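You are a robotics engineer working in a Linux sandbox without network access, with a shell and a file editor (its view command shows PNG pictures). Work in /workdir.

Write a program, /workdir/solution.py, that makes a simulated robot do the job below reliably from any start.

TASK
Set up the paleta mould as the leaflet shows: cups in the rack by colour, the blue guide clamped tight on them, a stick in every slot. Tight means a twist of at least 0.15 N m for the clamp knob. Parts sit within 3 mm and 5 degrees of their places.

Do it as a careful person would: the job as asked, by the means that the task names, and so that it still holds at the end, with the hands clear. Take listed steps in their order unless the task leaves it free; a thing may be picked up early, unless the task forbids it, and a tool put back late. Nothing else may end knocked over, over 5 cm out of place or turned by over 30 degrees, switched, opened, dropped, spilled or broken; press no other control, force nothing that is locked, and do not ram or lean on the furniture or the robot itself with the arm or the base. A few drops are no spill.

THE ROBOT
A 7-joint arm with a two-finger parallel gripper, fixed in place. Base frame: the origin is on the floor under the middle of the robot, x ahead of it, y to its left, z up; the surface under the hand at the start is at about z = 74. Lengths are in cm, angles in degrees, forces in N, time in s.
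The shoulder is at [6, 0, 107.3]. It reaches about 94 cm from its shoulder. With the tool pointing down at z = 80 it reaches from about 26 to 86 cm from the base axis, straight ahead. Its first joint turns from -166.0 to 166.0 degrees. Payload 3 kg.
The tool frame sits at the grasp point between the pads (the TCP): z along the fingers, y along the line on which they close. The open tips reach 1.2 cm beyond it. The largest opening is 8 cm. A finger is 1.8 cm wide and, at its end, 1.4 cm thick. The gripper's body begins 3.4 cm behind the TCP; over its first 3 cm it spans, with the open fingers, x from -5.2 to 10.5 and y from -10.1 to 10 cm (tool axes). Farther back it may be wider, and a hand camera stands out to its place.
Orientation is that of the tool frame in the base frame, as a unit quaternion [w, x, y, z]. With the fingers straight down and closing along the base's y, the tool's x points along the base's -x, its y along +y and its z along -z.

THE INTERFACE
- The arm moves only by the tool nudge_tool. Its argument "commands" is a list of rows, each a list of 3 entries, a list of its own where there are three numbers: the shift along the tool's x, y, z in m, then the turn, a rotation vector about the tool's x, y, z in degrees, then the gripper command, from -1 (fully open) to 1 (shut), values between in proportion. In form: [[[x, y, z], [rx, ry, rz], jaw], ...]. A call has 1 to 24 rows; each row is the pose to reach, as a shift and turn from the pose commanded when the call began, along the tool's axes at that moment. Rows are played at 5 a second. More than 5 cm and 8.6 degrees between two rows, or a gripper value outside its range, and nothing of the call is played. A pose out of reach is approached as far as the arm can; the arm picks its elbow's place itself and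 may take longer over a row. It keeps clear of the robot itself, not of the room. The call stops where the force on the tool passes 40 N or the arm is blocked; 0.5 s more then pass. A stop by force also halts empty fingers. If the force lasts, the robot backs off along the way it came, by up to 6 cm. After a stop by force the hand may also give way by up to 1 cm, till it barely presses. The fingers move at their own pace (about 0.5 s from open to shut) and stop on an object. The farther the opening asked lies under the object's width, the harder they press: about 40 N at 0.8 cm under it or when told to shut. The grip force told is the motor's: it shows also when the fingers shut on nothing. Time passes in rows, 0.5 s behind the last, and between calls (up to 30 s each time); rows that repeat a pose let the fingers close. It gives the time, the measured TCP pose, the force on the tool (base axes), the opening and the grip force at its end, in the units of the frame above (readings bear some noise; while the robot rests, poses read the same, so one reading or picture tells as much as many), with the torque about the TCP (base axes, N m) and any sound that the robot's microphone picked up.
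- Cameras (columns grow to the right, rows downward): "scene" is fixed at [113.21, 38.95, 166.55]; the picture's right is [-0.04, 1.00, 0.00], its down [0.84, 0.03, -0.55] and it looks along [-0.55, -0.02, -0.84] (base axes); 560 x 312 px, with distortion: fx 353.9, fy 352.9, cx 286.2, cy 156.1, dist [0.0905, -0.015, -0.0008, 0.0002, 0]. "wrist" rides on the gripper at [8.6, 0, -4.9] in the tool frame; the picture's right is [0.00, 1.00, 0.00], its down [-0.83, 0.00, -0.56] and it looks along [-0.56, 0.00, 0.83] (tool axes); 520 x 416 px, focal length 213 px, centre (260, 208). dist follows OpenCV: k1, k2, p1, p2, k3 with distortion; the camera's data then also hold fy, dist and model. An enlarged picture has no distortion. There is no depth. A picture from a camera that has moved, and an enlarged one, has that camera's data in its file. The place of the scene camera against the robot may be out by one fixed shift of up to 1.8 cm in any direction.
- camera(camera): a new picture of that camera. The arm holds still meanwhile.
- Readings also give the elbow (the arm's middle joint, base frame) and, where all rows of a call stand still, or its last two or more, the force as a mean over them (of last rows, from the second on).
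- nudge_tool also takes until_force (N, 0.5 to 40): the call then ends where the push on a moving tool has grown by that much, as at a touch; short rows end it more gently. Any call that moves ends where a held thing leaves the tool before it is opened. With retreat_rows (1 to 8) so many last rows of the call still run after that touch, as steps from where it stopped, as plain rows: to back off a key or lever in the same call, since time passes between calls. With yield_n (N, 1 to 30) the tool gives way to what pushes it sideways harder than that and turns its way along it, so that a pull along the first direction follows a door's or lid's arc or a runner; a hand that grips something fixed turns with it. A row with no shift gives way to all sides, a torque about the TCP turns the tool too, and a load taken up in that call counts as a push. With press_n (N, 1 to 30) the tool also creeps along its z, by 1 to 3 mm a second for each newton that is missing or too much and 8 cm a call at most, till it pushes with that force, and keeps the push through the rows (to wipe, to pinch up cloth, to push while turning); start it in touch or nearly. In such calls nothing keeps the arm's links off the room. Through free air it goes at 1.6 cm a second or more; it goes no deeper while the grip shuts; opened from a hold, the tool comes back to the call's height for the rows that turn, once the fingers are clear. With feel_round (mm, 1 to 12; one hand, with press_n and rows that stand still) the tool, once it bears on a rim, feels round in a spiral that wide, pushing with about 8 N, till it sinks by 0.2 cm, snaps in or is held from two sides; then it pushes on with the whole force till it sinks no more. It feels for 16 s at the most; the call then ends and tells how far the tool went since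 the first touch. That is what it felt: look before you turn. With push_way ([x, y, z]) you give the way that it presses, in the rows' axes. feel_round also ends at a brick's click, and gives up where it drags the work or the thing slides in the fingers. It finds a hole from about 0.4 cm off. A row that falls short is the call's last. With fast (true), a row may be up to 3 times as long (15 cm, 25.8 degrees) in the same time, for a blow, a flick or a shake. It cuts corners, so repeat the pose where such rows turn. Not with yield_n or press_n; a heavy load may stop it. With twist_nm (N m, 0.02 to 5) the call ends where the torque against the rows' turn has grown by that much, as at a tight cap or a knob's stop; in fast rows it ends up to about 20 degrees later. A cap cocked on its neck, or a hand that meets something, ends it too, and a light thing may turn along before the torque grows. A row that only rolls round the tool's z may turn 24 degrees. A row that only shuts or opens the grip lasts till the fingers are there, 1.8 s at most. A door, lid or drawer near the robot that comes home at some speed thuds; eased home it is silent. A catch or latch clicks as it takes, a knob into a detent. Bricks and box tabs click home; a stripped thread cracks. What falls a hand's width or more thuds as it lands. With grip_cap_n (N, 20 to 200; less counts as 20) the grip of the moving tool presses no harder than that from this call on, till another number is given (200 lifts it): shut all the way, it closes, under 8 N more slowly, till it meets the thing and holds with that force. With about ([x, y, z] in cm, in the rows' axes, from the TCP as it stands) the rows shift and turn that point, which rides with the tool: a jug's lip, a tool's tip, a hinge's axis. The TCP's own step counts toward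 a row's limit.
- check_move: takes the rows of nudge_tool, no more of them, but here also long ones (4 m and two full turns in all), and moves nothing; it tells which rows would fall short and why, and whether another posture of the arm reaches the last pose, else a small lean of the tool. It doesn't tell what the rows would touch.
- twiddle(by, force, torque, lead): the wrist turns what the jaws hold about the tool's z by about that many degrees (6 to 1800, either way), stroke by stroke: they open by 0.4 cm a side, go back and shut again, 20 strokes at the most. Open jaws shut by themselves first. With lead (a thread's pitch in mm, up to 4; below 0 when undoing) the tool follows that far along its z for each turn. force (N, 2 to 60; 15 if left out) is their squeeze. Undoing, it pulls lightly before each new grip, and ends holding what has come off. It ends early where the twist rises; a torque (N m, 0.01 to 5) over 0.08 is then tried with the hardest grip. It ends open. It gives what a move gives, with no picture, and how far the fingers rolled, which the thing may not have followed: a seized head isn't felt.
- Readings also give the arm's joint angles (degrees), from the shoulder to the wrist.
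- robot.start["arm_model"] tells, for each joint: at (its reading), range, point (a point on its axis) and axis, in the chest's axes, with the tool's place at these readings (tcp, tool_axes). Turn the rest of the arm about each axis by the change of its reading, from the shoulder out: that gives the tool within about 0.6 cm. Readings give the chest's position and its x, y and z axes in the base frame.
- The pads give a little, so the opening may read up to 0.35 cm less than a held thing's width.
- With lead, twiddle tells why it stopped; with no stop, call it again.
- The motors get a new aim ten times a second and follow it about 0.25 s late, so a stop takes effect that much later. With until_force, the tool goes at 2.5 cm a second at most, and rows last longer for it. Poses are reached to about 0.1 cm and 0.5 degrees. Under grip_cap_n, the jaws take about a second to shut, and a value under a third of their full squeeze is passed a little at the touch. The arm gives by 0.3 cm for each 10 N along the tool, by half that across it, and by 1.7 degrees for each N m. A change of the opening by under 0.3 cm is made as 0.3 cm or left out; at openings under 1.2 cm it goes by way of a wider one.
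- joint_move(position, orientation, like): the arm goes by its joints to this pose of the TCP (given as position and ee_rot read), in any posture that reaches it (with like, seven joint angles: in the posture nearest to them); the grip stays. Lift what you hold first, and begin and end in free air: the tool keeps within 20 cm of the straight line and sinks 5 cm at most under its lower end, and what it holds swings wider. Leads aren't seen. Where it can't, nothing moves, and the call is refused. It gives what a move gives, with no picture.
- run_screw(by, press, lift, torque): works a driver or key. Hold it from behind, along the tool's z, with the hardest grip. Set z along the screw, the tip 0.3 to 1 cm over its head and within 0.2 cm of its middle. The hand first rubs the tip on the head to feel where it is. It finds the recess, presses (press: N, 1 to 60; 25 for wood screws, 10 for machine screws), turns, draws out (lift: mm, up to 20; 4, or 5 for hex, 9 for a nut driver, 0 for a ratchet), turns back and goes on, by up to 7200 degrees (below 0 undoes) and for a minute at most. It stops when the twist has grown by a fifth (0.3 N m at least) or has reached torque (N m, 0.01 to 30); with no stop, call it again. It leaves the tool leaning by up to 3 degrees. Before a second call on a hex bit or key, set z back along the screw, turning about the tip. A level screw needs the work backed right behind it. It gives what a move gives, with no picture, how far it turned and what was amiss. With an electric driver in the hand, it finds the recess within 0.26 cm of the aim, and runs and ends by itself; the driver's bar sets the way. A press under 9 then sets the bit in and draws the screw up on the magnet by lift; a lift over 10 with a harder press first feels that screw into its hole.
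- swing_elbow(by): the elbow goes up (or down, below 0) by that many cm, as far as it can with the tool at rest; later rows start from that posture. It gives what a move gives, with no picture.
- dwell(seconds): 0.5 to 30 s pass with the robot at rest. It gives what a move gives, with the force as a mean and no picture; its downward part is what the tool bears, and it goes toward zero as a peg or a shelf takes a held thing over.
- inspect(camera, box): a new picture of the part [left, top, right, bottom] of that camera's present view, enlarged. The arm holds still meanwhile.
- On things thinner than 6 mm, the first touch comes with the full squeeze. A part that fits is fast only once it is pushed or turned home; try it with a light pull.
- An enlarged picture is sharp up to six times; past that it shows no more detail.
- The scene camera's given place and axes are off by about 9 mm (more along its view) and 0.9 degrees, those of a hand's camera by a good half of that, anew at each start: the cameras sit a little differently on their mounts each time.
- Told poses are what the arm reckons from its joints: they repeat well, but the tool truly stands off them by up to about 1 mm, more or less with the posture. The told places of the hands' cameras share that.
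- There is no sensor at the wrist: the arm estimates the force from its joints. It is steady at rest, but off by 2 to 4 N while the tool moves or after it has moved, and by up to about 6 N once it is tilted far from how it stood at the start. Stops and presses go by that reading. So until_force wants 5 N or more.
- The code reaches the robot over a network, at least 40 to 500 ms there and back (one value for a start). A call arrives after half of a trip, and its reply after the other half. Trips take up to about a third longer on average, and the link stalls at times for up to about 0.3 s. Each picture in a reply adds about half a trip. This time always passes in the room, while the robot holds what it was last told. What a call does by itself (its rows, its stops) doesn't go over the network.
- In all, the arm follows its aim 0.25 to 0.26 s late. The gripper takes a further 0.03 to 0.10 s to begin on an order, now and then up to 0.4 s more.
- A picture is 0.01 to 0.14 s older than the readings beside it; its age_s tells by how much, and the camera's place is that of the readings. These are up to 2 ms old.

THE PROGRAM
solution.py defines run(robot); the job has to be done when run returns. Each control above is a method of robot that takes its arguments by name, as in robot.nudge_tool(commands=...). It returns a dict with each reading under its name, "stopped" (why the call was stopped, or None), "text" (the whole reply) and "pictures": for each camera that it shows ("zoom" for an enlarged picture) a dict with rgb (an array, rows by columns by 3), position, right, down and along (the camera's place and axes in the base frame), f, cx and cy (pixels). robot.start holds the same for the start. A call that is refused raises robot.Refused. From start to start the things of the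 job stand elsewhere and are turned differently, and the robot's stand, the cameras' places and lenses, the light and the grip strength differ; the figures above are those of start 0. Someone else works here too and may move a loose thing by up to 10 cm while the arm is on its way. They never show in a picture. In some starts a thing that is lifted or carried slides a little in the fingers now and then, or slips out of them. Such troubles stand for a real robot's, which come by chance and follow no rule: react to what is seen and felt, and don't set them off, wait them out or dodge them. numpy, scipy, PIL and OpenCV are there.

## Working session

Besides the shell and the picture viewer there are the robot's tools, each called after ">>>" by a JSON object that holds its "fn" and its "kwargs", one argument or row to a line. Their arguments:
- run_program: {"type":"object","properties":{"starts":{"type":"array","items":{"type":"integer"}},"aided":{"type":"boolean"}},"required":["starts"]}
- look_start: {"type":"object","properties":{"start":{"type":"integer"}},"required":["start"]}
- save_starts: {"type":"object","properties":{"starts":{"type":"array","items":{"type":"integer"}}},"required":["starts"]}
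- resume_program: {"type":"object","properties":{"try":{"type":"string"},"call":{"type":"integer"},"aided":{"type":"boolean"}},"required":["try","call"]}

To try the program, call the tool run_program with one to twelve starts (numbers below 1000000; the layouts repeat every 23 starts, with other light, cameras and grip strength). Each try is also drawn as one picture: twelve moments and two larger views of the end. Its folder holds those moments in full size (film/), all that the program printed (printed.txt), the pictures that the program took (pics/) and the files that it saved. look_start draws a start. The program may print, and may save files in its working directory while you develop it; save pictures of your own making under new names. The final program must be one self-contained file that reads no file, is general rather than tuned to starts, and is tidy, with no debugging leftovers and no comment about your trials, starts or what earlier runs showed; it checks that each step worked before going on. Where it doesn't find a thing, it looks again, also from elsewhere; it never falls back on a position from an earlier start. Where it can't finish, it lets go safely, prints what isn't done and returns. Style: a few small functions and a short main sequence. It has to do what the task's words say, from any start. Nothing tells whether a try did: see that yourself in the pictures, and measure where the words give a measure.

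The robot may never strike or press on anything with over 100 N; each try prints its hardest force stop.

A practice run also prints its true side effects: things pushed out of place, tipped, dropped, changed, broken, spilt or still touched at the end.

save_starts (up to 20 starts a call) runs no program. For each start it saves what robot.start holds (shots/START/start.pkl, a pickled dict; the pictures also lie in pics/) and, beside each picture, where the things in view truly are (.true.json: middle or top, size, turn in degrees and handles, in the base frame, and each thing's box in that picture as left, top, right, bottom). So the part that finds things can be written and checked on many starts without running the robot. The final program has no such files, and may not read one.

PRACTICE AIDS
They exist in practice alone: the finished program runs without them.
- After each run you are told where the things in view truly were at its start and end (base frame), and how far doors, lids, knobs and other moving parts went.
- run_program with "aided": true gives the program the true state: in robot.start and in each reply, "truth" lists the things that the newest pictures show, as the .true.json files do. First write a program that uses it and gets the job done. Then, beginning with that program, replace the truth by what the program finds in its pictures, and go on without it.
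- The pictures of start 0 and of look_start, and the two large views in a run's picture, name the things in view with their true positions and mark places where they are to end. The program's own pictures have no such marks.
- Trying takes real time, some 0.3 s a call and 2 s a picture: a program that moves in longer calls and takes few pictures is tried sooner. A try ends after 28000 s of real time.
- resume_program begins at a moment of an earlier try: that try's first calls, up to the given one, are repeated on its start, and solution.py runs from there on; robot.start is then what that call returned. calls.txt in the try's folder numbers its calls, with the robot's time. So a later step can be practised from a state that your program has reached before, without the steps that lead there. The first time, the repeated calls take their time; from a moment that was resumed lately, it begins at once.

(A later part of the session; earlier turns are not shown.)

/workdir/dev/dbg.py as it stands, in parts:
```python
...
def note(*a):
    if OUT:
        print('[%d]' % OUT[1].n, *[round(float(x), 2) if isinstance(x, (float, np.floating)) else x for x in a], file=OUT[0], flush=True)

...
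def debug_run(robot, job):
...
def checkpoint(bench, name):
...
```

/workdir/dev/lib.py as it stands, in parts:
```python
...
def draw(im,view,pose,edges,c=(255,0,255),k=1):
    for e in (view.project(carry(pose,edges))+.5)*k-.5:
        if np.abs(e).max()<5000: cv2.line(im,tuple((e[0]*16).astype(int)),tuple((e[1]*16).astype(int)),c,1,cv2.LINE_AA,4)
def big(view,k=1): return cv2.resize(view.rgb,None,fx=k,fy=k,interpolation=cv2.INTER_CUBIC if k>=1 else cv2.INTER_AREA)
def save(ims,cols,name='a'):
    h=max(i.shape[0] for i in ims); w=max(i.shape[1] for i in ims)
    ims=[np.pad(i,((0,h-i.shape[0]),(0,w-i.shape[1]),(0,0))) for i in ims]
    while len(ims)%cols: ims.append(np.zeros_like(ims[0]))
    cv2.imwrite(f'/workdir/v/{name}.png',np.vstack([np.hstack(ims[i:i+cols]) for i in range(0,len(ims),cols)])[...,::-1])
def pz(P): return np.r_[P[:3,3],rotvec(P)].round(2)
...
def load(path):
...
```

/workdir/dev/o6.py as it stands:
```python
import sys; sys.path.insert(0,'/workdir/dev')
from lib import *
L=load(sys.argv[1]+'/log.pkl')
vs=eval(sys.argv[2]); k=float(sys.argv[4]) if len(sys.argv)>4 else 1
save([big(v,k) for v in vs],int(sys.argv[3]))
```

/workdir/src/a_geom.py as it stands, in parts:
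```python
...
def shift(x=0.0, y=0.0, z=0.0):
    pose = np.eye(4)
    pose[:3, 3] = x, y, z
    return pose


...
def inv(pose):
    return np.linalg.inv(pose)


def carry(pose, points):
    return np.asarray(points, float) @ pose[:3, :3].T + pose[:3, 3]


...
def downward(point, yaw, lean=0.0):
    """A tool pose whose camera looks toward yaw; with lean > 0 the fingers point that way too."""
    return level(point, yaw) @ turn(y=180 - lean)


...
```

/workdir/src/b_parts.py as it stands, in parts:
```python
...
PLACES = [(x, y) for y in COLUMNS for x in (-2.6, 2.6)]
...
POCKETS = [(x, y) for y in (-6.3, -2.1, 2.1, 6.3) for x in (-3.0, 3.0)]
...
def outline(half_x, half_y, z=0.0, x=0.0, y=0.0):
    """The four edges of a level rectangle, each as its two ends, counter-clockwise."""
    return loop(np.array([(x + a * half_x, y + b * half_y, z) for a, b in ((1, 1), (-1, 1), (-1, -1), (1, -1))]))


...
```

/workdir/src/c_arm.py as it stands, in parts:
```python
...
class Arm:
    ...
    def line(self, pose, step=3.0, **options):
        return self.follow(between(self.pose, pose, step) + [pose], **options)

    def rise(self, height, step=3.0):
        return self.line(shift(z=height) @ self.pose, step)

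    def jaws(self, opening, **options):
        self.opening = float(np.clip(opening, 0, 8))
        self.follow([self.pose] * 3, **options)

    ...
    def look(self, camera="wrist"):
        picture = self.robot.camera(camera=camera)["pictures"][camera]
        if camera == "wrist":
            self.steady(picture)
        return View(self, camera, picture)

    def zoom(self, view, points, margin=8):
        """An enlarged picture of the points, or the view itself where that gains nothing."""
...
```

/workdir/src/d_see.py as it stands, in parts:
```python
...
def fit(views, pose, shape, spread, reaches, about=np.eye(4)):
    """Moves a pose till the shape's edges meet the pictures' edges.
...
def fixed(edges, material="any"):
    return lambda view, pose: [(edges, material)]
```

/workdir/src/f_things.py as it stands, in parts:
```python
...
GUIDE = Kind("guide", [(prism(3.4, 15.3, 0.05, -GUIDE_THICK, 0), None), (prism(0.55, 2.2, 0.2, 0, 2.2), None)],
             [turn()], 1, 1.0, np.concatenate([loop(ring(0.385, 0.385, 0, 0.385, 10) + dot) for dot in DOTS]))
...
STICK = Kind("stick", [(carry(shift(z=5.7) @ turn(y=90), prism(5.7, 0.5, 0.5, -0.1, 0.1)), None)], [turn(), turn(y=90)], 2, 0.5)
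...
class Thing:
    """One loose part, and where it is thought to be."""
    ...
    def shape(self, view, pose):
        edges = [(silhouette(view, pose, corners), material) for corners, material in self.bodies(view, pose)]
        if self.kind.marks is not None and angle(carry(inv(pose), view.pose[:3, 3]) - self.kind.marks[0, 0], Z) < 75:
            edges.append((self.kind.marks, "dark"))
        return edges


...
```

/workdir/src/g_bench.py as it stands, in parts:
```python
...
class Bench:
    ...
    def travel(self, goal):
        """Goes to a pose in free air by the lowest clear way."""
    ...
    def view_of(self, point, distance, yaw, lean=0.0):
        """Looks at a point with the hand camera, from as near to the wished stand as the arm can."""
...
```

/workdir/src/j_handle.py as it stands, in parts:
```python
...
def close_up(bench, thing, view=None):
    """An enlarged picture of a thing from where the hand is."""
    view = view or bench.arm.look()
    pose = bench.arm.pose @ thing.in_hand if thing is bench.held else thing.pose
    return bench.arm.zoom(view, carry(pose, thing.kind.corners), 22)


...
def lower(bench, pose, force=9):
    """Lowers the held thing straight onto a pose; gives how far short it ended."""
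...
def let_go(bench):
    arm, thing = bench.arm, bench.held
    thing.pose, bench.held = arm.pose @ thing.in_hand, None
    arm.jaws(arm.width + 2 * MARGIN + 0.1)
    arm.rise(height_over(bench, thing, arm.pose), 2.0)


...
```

>>> {"fn": "resume_program", "kwargs": {
  "try": "014_start1",
  "call": 283,
  "aided": true
}}

```text
start 1: the program ran to its end; ended at 623 s after 25 calls; force stops 0; side effects: none; picture: runs/015_start1/film.png
truly, at the start (base frame, cm): red paleta cup middle [60.7, -22.5, 79.6], turned -31.0 degrees; paleta stick middle [62.3, 27.5, 80.9], turned 90.0 degrees; red paleta cup middle [73.0, -34.9, 79.6], turned -136.0 degrees; paleta stick middle [56.3, 27.5, 80.9], turned 90.0 degrees; yellow paleta cup middle [49.6, -17.8, 79.6], turned -135.0 degrees; paleta stick middle [62.3, 31.7, 80.9], turned 90.0 degrees; yellow paleta cup middle [67.9, -17.8, 79.6], turned 161.0 degrees; paleta stick middle [56.3, 31.7, 80.9], turned 90.0 degrees; green paleta cup middle [74.1, -22.7, 79.6], turned 99.0 degrees; paleta stick middle [62.3, 35.9, 80.9], turned 90.0 degrees; green paleta cup middle [54.6, -29.5, 79.6], turned -178.0 degrees; paleta stick middle [56.3, 35.9, 80.9], turned 90.0 degrees; purple paleta cup middle [60.5, -15.5, 79.6], turned 90.0 degrees; paleta stick middle [62.3, 40.1, 80.9], turned 90.0 degrees; purple paleta cup middle [60.4, -32.4, 79.6], turned 90.0 degrees; paleta stick middle [56.3, 40.1, 80.9], turned 90.0 degrees
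truly, at the end (base frame, cm): paleta stick middle [62.3, 27.5, 80.9], turned 90.0 degrees; red paleta cup middle [59.4, -5.4, 80.1], turned -90.0 degrees; paleta stick middle [56.3, 27.5, 80.9], turned 90.0 degrees; paleta stick middle [62.3, 31.7, 80.9], turned 90.0 degrees; yellow paleta cup middle [59.5, 0.8, 80.1], turned -90.0 degrees; paleta stick middle [56.3, 31.7, 80.9], turned 90.0 degrees; green paleta cup middle [59.6, 7.0, 80.1], turned 90.0 degrees; paleta stick middle [62.3, 35.9, 80.9], turned 90.0 degrees; paleta stick middle [56.3, 35.9, 80.9], turned 90.0 degrees; purple paleta cup middle [59.5, 13.2, 80.1], turned 89.0 degrees; paleta stick middle [62.3, 40.1, 80.9], turned 90.0 degrees; paleta stick middle [56.3, 40.1, 80.9], turned 90.0 degrees; stick guide middle [56.8, 3.8, 86.1], turned 90.0 degrees; clamp knob middle [56.8, -10.3, 86.4], turned 42.0 degrees; clamp knob middle [78.9, 11.4, 76.2], turned -33.0 degrees; paleta work board middle [62.5, 4.0, 76.1], turned 90.0 degrees
```

```bash
cd /workdir && cat runs/015_start1/out.txt | cut -c1-900 && python3 dev/o6.py runs/015_start1 "L['shots']" 2 1.4
```

```text
[243] []
[244] {'stopped': 'the twist at the wrist rose to the torque asked for', 't': 557.5, 'position': [56.91, -10.28, 87.07], 'force': [0.7, -2.0, 1.0], 'mean force': [0.7, -2.02, 0.91], 'wrist_torque': [0.13, 0.14, 0.09], 'width': 4.16, 'grip_force': 0.1, 'fingers rolled': 1.0, 'strokes': 2}
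[245] []
[246] {'stopped': None, 't': 565.9, 'position': [56.89, -10.13, 87.08], 'force': [-0.6, -0.5, 0.4], 'mean force': [-0.15, -0.29, 0.19], 'wrist_torque': [-0.22, 0.07, 0.12], 'width': 4.16, 'grip_force': 0.1, 'fingers rolled': 120.0, 'strokes': 2}
[247] []
[248] {'stopped': None, 't': 581.0, 'position': [56.9, -10.25, 87.02], 'force': [0.4, -1.3, -0.1], 'mean force': [0.27, -1.33, 0.02], 'wrist_torque': [0.06, 0.04, -0.08], 'width': 4.43, 'grip_force': 0.1, 'fingers rolled': 120.0, 'strokes': 2}
[249] []
[250] {'stopped': None, 't': 594.7, 'position': [56.82, -10.27, 87.09], 'force': [0.0, -0.8, 1.6], 'mean force': [0.18, -0.74, 1.44], 'wrist_torque': [0.06, 0.22, -0.05], 'width': 4.46, 'grip_force': 0.0, 'fingers rolled': 120.0, 'strokes': 2}
[251] []
[252] {'stopped': None, 't': 608.6, 'position': [56.75, -10.18, 87.06], 'force': [0.1, -1.0, 0.6], 'mean force': [0.57, -0.98, 1.01], 'wrist_torque': [-0.02, 0.11, 0.18], 'width': 4.46, 'grip_force': 0.0, 'fingers rolled': 120.0, 'strokes': 2}
[253] []
[266] END cpu 1.14
```

View /workdir/v/a.png

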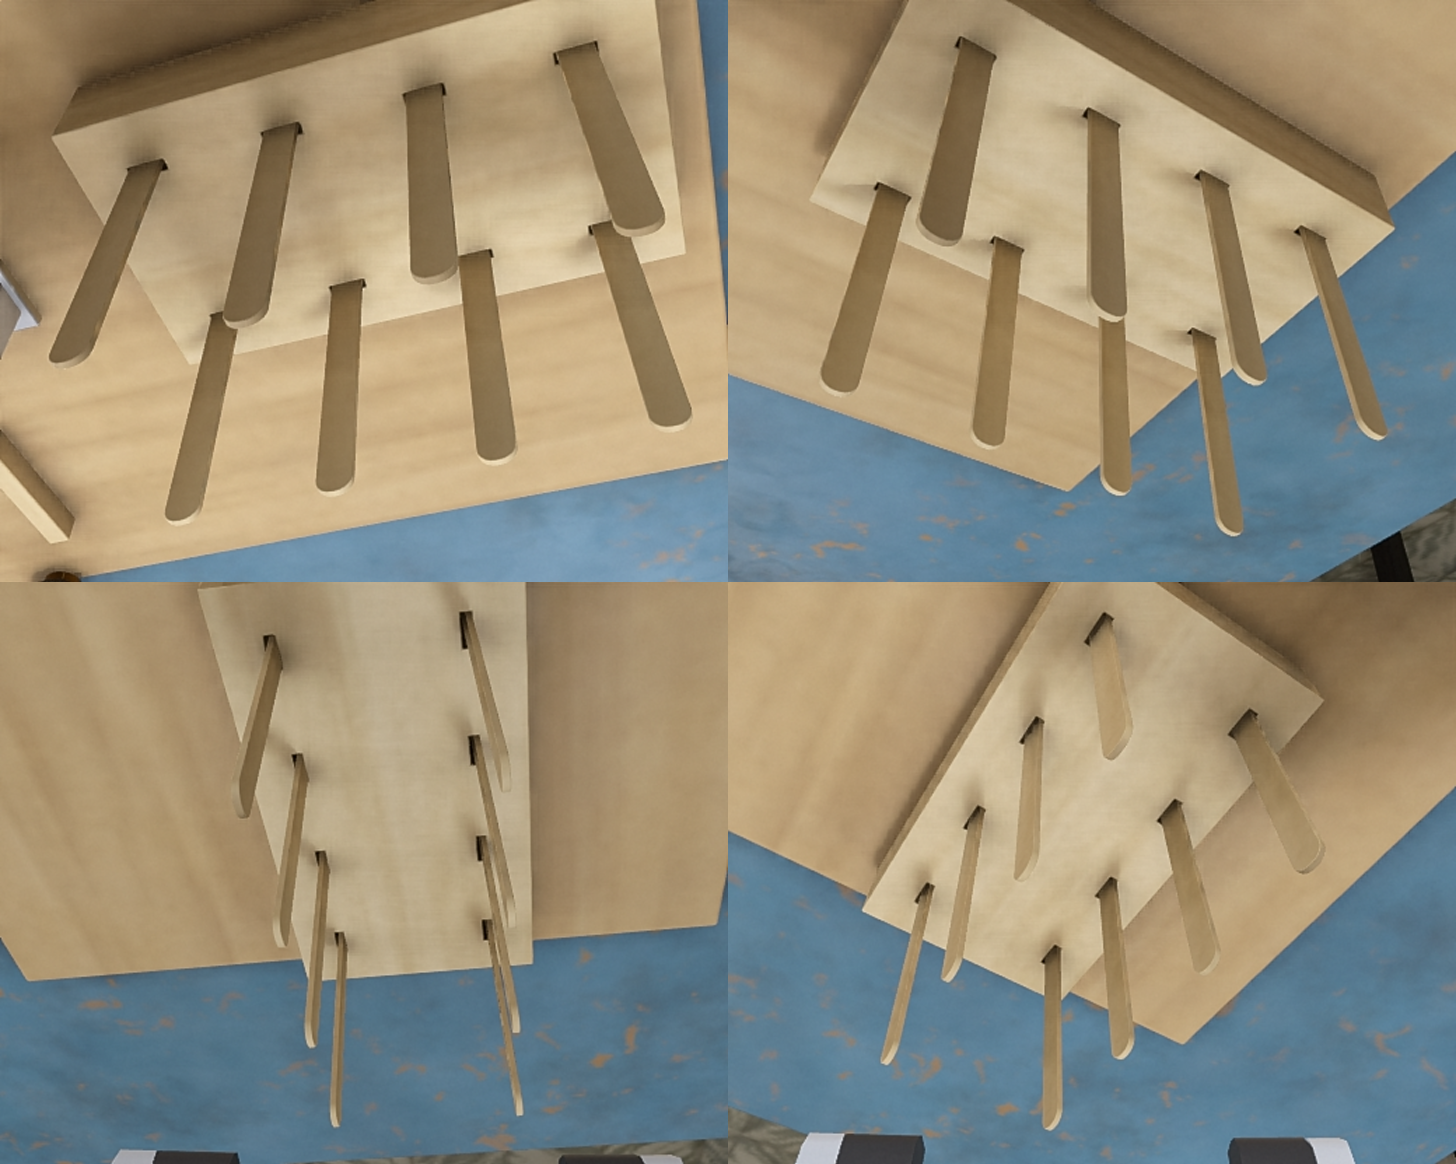

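```bash
cd /workdir && cat > dev/o9.py <<'E'
import sys; sys.path.insert(0,'/workdir/dev')
from lib import *
L=load('runs/015_start1/log.pkl')
V=L['shots']; s=Thing(STICK,'any'); print(pz(inv(L['rack'])@L['holder']))
ims=[big(v,1.5) for v in V]
for x,y in POCKETS:
    g=L['holder']@shift(x,y)
    out=[]
    for vs in (V,V[:2],V[1:3],V[2:]):
        p,sh=fit(vs,g,s.shape,(.1,.1,.1,1.5,1.5,3),(.5,.3,.2,.1,.07),shift(z=1.5))
        out.append(np.r_[carry(inv(g)@p,(0,0,11.4))-[0,0,11.4],sh])
        if vs is V:
            print(pz(inv(g)@p),end=' ')
            for im,v in zip(ims,V): draw(im,v,p,s.shape(v,p)[0][0],k=1.5)
    print(*out)
save(ims,2)
E
python3 dev/o9.py
```

```text
[ 2.49 29.69  0.    0.    0.   -0.02]
[ 0.01  0.12 -0.02 -0.   -1.67  0.72] [-0.32  0.11 -0.02  0.6 ] [-0.31  0.11 -0.02  0.59] [ 0.18  0.27 -0.01  0.54] [ 0.2  -0.14  0.    0.38]
[ 0.03  0.12 -0.05  0.02 -1.64 -0.8 ] [-0.3   0.12 -0.05  0.61] [-0.33  0.13 -0.14  0.69] [-0.29  0.13 -0.06  0.65] [-0.3   0.13 -0.04  0.55]
[ 0.01  0.12 -0.02  0.07 -1.62  0.23] [-0.31  0.11 -0.02  0.66] [-0.31  0.1  -0.02  0.72] [ 0.08  0.37 -0.01  0.61] [ 0.12 -0.24  0.01  0.53]
[ 0.02  0.11 -0.04  0.   -1.64 -0.14] [-0.3   0.11 -0.04  0.64] [-0.41  0.15 -0.1   0.58] [-0.28  0.2  -0.1   0.56] [-0.3   0.14 -0.04  0.72]
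[ 0.02  0.11 -0.01 -0.   -1.63 -0.79] [-0.31  0.11 -0.01  0.69] [-0.31  0.11 -0.02  0.71] [-0.23  0.19 -0.06  0.64] [-0.33  0.16 -0.03  0.68]
[ 0.02  0.11 -0.02 -0.07 -1.63  0.19] [-0.3   0.12 -0.03  0.69] [-0.27  0.11 -0.06  0.69] [-0.31  0.12 -0.01  0.61] [-0.3   0.16 -0.03  0.73]
[ 0.01  0.13 -0.02  0.08 -1.58  0.11] [-0.3   0.11 -0.02  0.7 ] [-0.29  0.11 -0.05  0.71] [-0.31  0.1  -0.01  0.72] [-0.32  0.17 -0.02  0.69]
[ 0.02  0.12 -0.02 -0.02 -1.61 -0.1 ] [-0.3   0.12 -0.02  0.71] [-0.29  0.12 -0.03  0.68] [-0.31  0.11 -0.01  0.72] [-0.3   0.16 -0.04  0.75]
```

View /workdir/v/a.png

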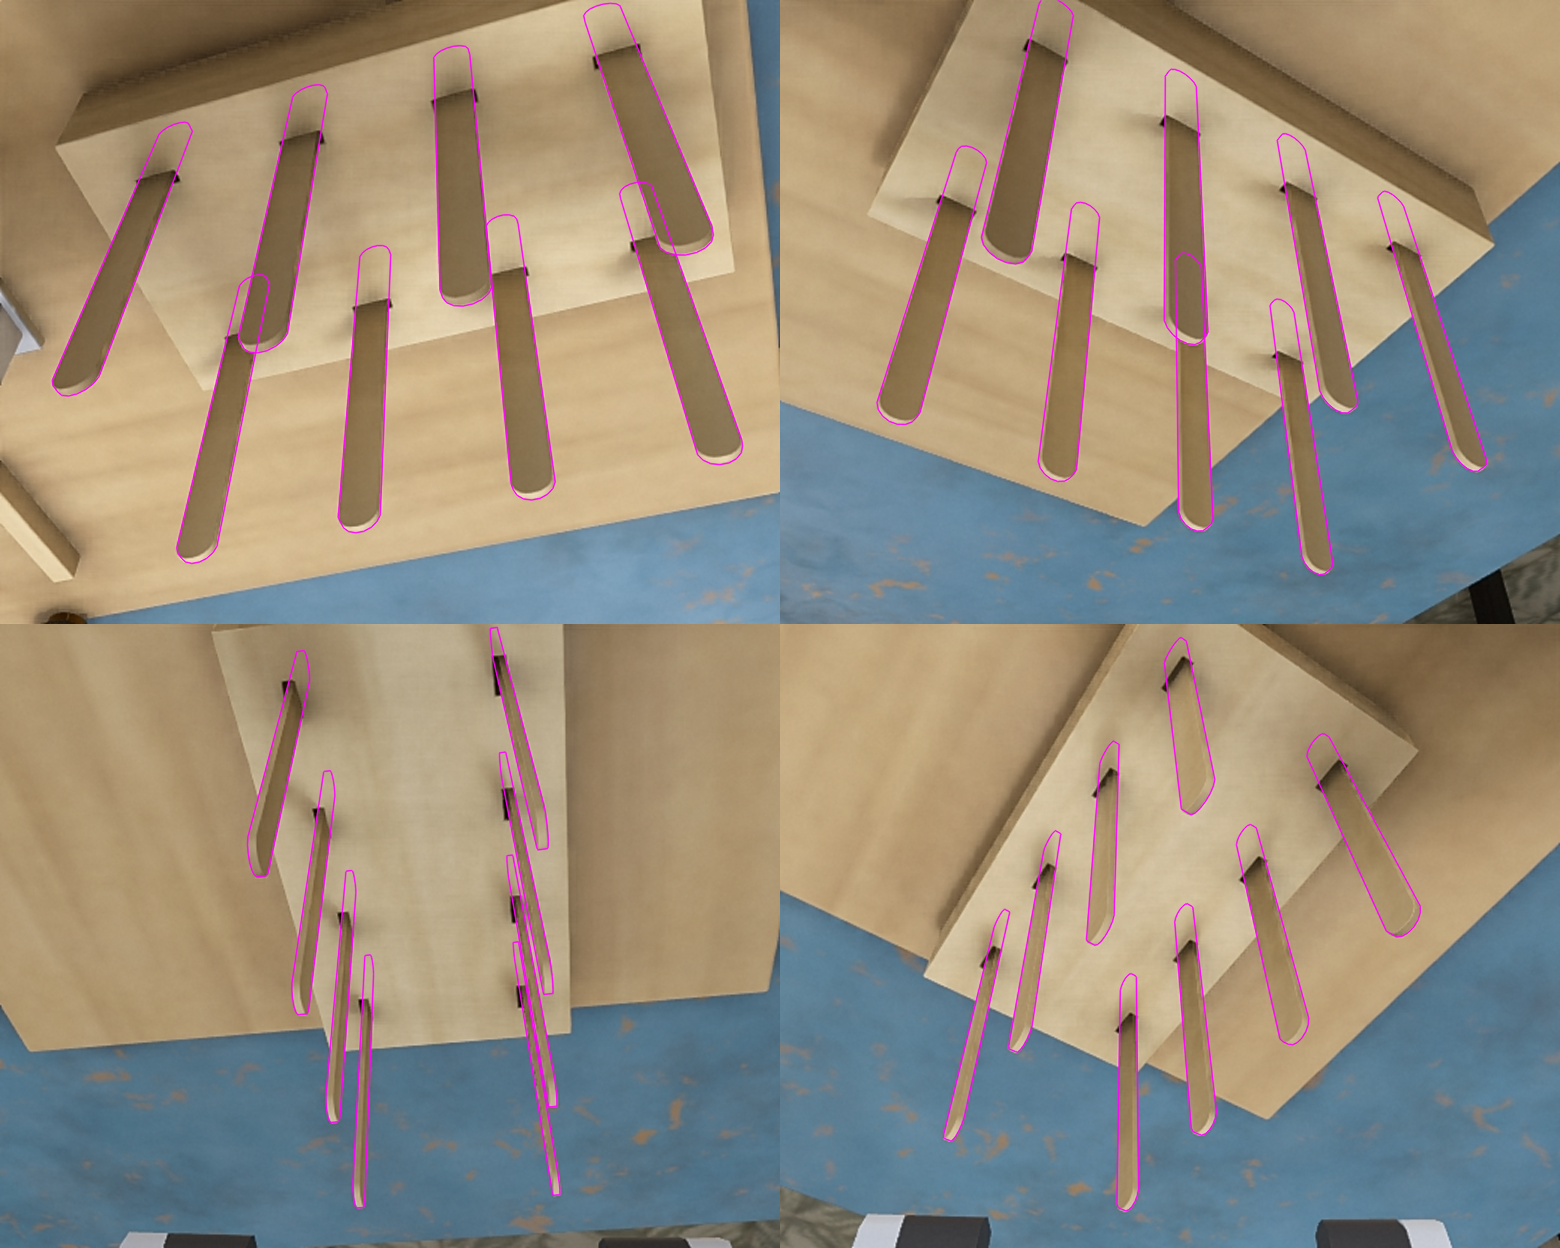

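```bash
cd /workdir && cat > dev/t6.py <<'E'

def job(bench):
    arm = bench.arm
    arm.note(arm.robot.dwell(seconds=0.5))
    arm.opening = arm.width
    arm.rise(5)
    S = bench.log.setdefault('shots', [])
    bench.things[-1].pose = bench.rack @ shift(0, -14.2, 10.1)
    pts = carry(bench.holder, [(x, y, z) for x, y in POCKETS for z in (3, 11.5)])
    V = []
    for yaw, lean in ((-50, 5), (0, 10), (50, 5), (90, 0)):
        v = bench.view_of(carry(bench.holder, (0, 0, 7)), 24, yaw, lean)
        V.append(arm.zoom(v, pts, 12))
    sticks = bench.things[1:9]
    for s in sticks:
        s.pose, sh = fit(V, s.pose, s.shape, (.1,.1,.1,1.5,1.5,3),(.5,.3,.2,.1,.07),shift(z=1.5))
    checkpoint(bench, 'sticks')
    for k, (s, (x, y), yaw) in enumerate(zip(sticks, [(-2.4, -9.3), (2.4, -3.1), (2.4, 3.1), (-2.4, 9.3)], (90, 90, -90, -90))):
        hold = downward((0, 0, 11.2), yaw)
        arm.jaws(1.5)
        tool = s.pose @ hold
        bench.travel(shift(z=3) @ tool)
        S.append(close_up(bench, s))
        arm.line(tool, 1.0)
        arm.jaws(0, grip_cap_n=40)
        note('grip', arm.width)
        bench.held, s.in_hand = s, inv(arm.pose) @ s.pose
        arm.line(arm.pose @ shift(z=-4), 1.0)
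        S.append(close_up(bench, s))
        goal = bench.rack @ shift(x, y, 0.6)
        bench.travel(shift(z=10) @ goal @ inv(s.in_hand))
        v = arm.look()
        S.append(close_up(bench, s, v))
        S.append(arm.zoom(v, carry(goal, [(-1.5, -2, 9.5), (1.5, 2, 9.5), (0, 0, 12)])))
        short = lower(bench, goal, 6)
        S.append(close_up(bench, s))
        let_go(bench)
        S.append(close_up(bench, s))

def run(robot):
    debug_run(robot, job)
E
dev/mk t6 runs/014_start1/guide.cp
```

```text
call 241
```

>>> {"fn": "resume_program", "kwargs": {
  "try": "014_start1",
  "call": 283
}}

```text
start 1: the program ran to its end; ended at 606 s after 61 calls; force stops 0; side effects: none; picture: runs/016_start1/film.png
truly, at the start (base frame, cm): red paleta cup middle [60.7, -22.5, 79.6], turned -31.0 degrees; paleta stick middle [62.3, 27.5, 80.9], turned 90.0 degrees; red paleta cup middle [73.0, -34.9, 79.6], turned -136.0 degrees; paleta stick middle [56.3, 27.5, 80.9], turned 90.0 degrees; yellow paleta cup middle [49.6, -17.8, 79.6], turned -135.0 degrees; paleta stick middle [62.3, 31.7, 80.9], turned 90.0 degrees; yellow paleta cup middle [67.9, -17.8, 79.6], turned 161.0 degrees; paleta stick middle [56.3, 31.7, 80.9], turned 90.0 degrees; green paleta cup middle [74.1, -22.7, 79.6], turned 99.0 degrees; paleta stick middle [62.3, 35.9, 80.9], turned 90.0 degrees; green paleta cup middle [54.6, -29.5, 79.6], turned -178.0 degrees; paleta stick middle [56.3, 35.9, 80.9], turned 90.0 degrees; purple paleta cup middle [60.5, -15.5, 79.6], turned 90.0 degrees; paleta stick middle [62.3, 40.1, 80.9], turned 90.0 degrees; purple paleta cup middle [60.4, -32.4, 79.6], turned 90.0 degrees; paleta stick middle [56.3, 40.1, 80.9],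 turned 90.0 degrees
truly, at the end (base frame, cm): paleta stick middle [59.5, 0.7, 81.8], turned 90.0 degrees; red paleta cup middle [59.5, -5.4, 80.1], turned -90.0 degrees; paleta stick middle [46.6, -6.6, 75.4], turned 86.0 degrees; paleta stick middle [62.3, 31.7, 80.9], turned 90.0 degrees; yellow paleta cup middle [59.5, 0.8, 80.1], turned -90.0 degrees; paleta stick middle [56.3, 31.7, 80.9], turned 90.0 degrees; green paleta cup middle [59.6, 7.0, 80.1], turned 90.0 degrees; paleta stick middle [62.3, 35.9, 80.9], turned 90.0 degrees; paleta stick middle [56.3, 35.9, 80.9], turned 90.0 degrees; purple paleta cup middle [59.6, 13.2, 80.1], turned 89.0 degrees; paleta stick middle [62.3, 40.1, 80.9], turned 90.0 degrees; paleta stick middle [56.3, 40.1, 80.9], turned 90.0 degrees; stick guide middle [56.9, 3.9, 86.1], turned 90.0 degrees; clamp knob middle [56.9, -10.2, 86.4], turned 49.0 degrees; clamp knob middle [78.9, 11.4, 76.2], turned -33.0 degrees; paleta rack middle [57.0, 4.0, 81.0], turned 90.0 degrees
EXC Trouble('no clear way for the arm')
```

```bash
cd /workdir && cat runs/016_start1/out.txt | cut -c1-300 && python3 dev/o6.py runs/016_start1 "L['shots']" 4 0.9
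```

```text
[255] CHECKPOINT sticks
[261] grip 0.16
[272] lower True [ 0.    0.05 -9.55 -0.07 -0.05  0.13] [ 1.2 -0.5  1.7]
[284] grip 0.16
[295] lower True [ 0.06 -0.05 -0.21  0.01 -0.3   0.3 ] [0.3 0.1 1.9]
[302] Traceback (most recent call last):
  File "solution.py", line 1259, in debug_run
    job(bench)
    ~~~^^^^^^^
  File "solution.py", line 1311, in job
    bench.travel(shift(z=3) @ tool)
    ~~~~~~~~~~~~^^^^^^^^^^^^^^^^^^^
  File "solution.py", line 844, in travel
    raise Trouble("no clear way for the arm")
<run_path>.Trouble: no clear way for the arm
```

View /workdir/v/a.png

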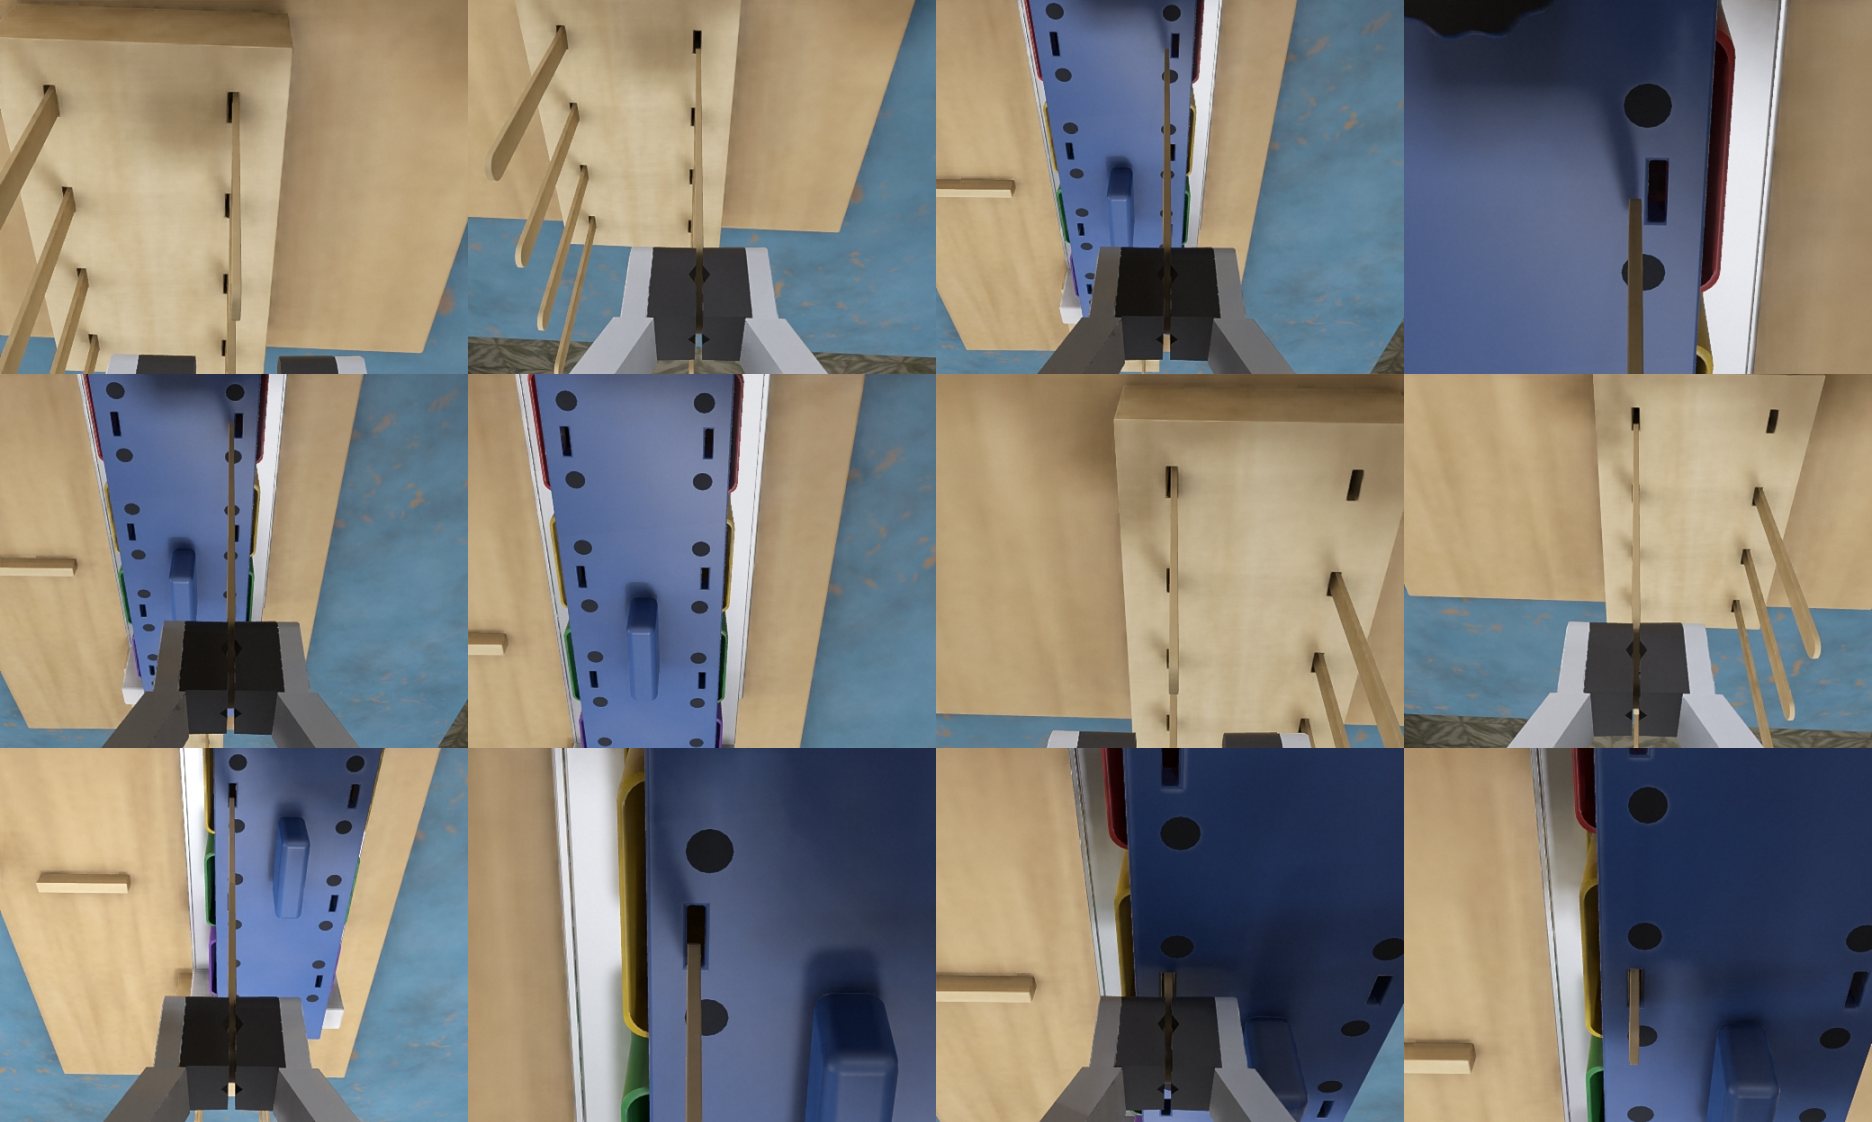

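```bash
cd /workdir && cat > dev/o10.py <<'E'
import sys; sys.path.insert(0,'/workdir/dev')
from lib import *
L=load('runs/016_start1/log.pkl')
V=L['shots']; s=Thing(STICK,'warm'); rack=L['rack']
G=rack@shift(z=10.1)
SL=np.concatenate([outline(.175,.575,0,x,y) for x,y in PLACES])
ims=[]
for a,b in ((2,3),(8,9)):
    for vs in ([V[a]],[V[b]],[V[a],V[b]]):
        g,sh=fit(vs,G,fixed(GUIDE.marks,'dark'),(.2,.2,0,0,0,.3),(.3,.15,.1))
        g2,sh2=fit(vs,g,fixed(SL,'dark'),(.2,.2,0,0,0,0),(.15,.1))
        guess=vs[0].tool@inv(downward((0,0,11.2),90))
        p,sh3=fit(vs,guess,s.shape,(.1,.1,.15,1,2,.3),(.7,.4,.25,.15,.1),inv(guess)@vs[0].tool)
        print('guide',pz(inv(G)@g),round(sh,2),pz(inv(g)@g2)[:2],round(sh2,2),'stick',pz(inv(guess)@p),round(sh3,2),carry(inv(g),p[:3,3]))
    for v in vs:
        im=big(v,1.8); draw(im,v,p,s.shape(v,p)[0][0],k=1.8); draw(im,v,g,np.concatenate([SL,GUIDE.marks]),(0,255,255),k=1.8); ims.append(im)
save(ims,2)
E
python3 dev/o10.py
```

```text
guide [-0.1  -0.08  0.    0.    0.   -0.05] 0.92 [ 0.01 -0.03] 0.79 stick [-0.04  0.01 -0.    0.02  0.29  0.  ] 0.58 [-2.27 -9.17  0.5 ]
guide [-0.11 -0.08  0.    0.    0.   -0.04] 0.9 [-0.   -0.03] 1.0 stick [-0.01  0.01 -0.01  0.03  0.08  0.05] 0.74 [-2.23 -9.17  0.49]
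guide [-0.1  -0.08  0.    0.    0.   -0.07] 0.92 [ 0.01 -0.03] 0.82 stick [-0.01  0.02 -0.02  0.05  0.07  0.16] 0.7 [-2.23 -9.16  0.48]
guide [-0.11 -0.09  0.    0.    0.   -0.13] 0.93 [-0.01 -0.04] 0.71 stick [-0.    0.05 -0.    0.19  0.12  0.09] 0.77 [ 2.63 -2.99  0.49]
guide [-0.1  -0.11  0.    0.    0.   -0.03] 0.87 [ 0.03 -0.03] 0.62 stick [ 0.02 -0.1  -0.01 -0.46  0.07  0.01] 0.68 [ 2.64 -3.12  0.49]
guide [-0.1  -0.1   0.    0.    0.   -0.12] 0.91 [-0.02 -0.04] 0.67 stick [ 0.01 -0.05 -0.01 -0.27  0.03  0.12] 0.73 [ 2.64 -3.08  0.48]
```

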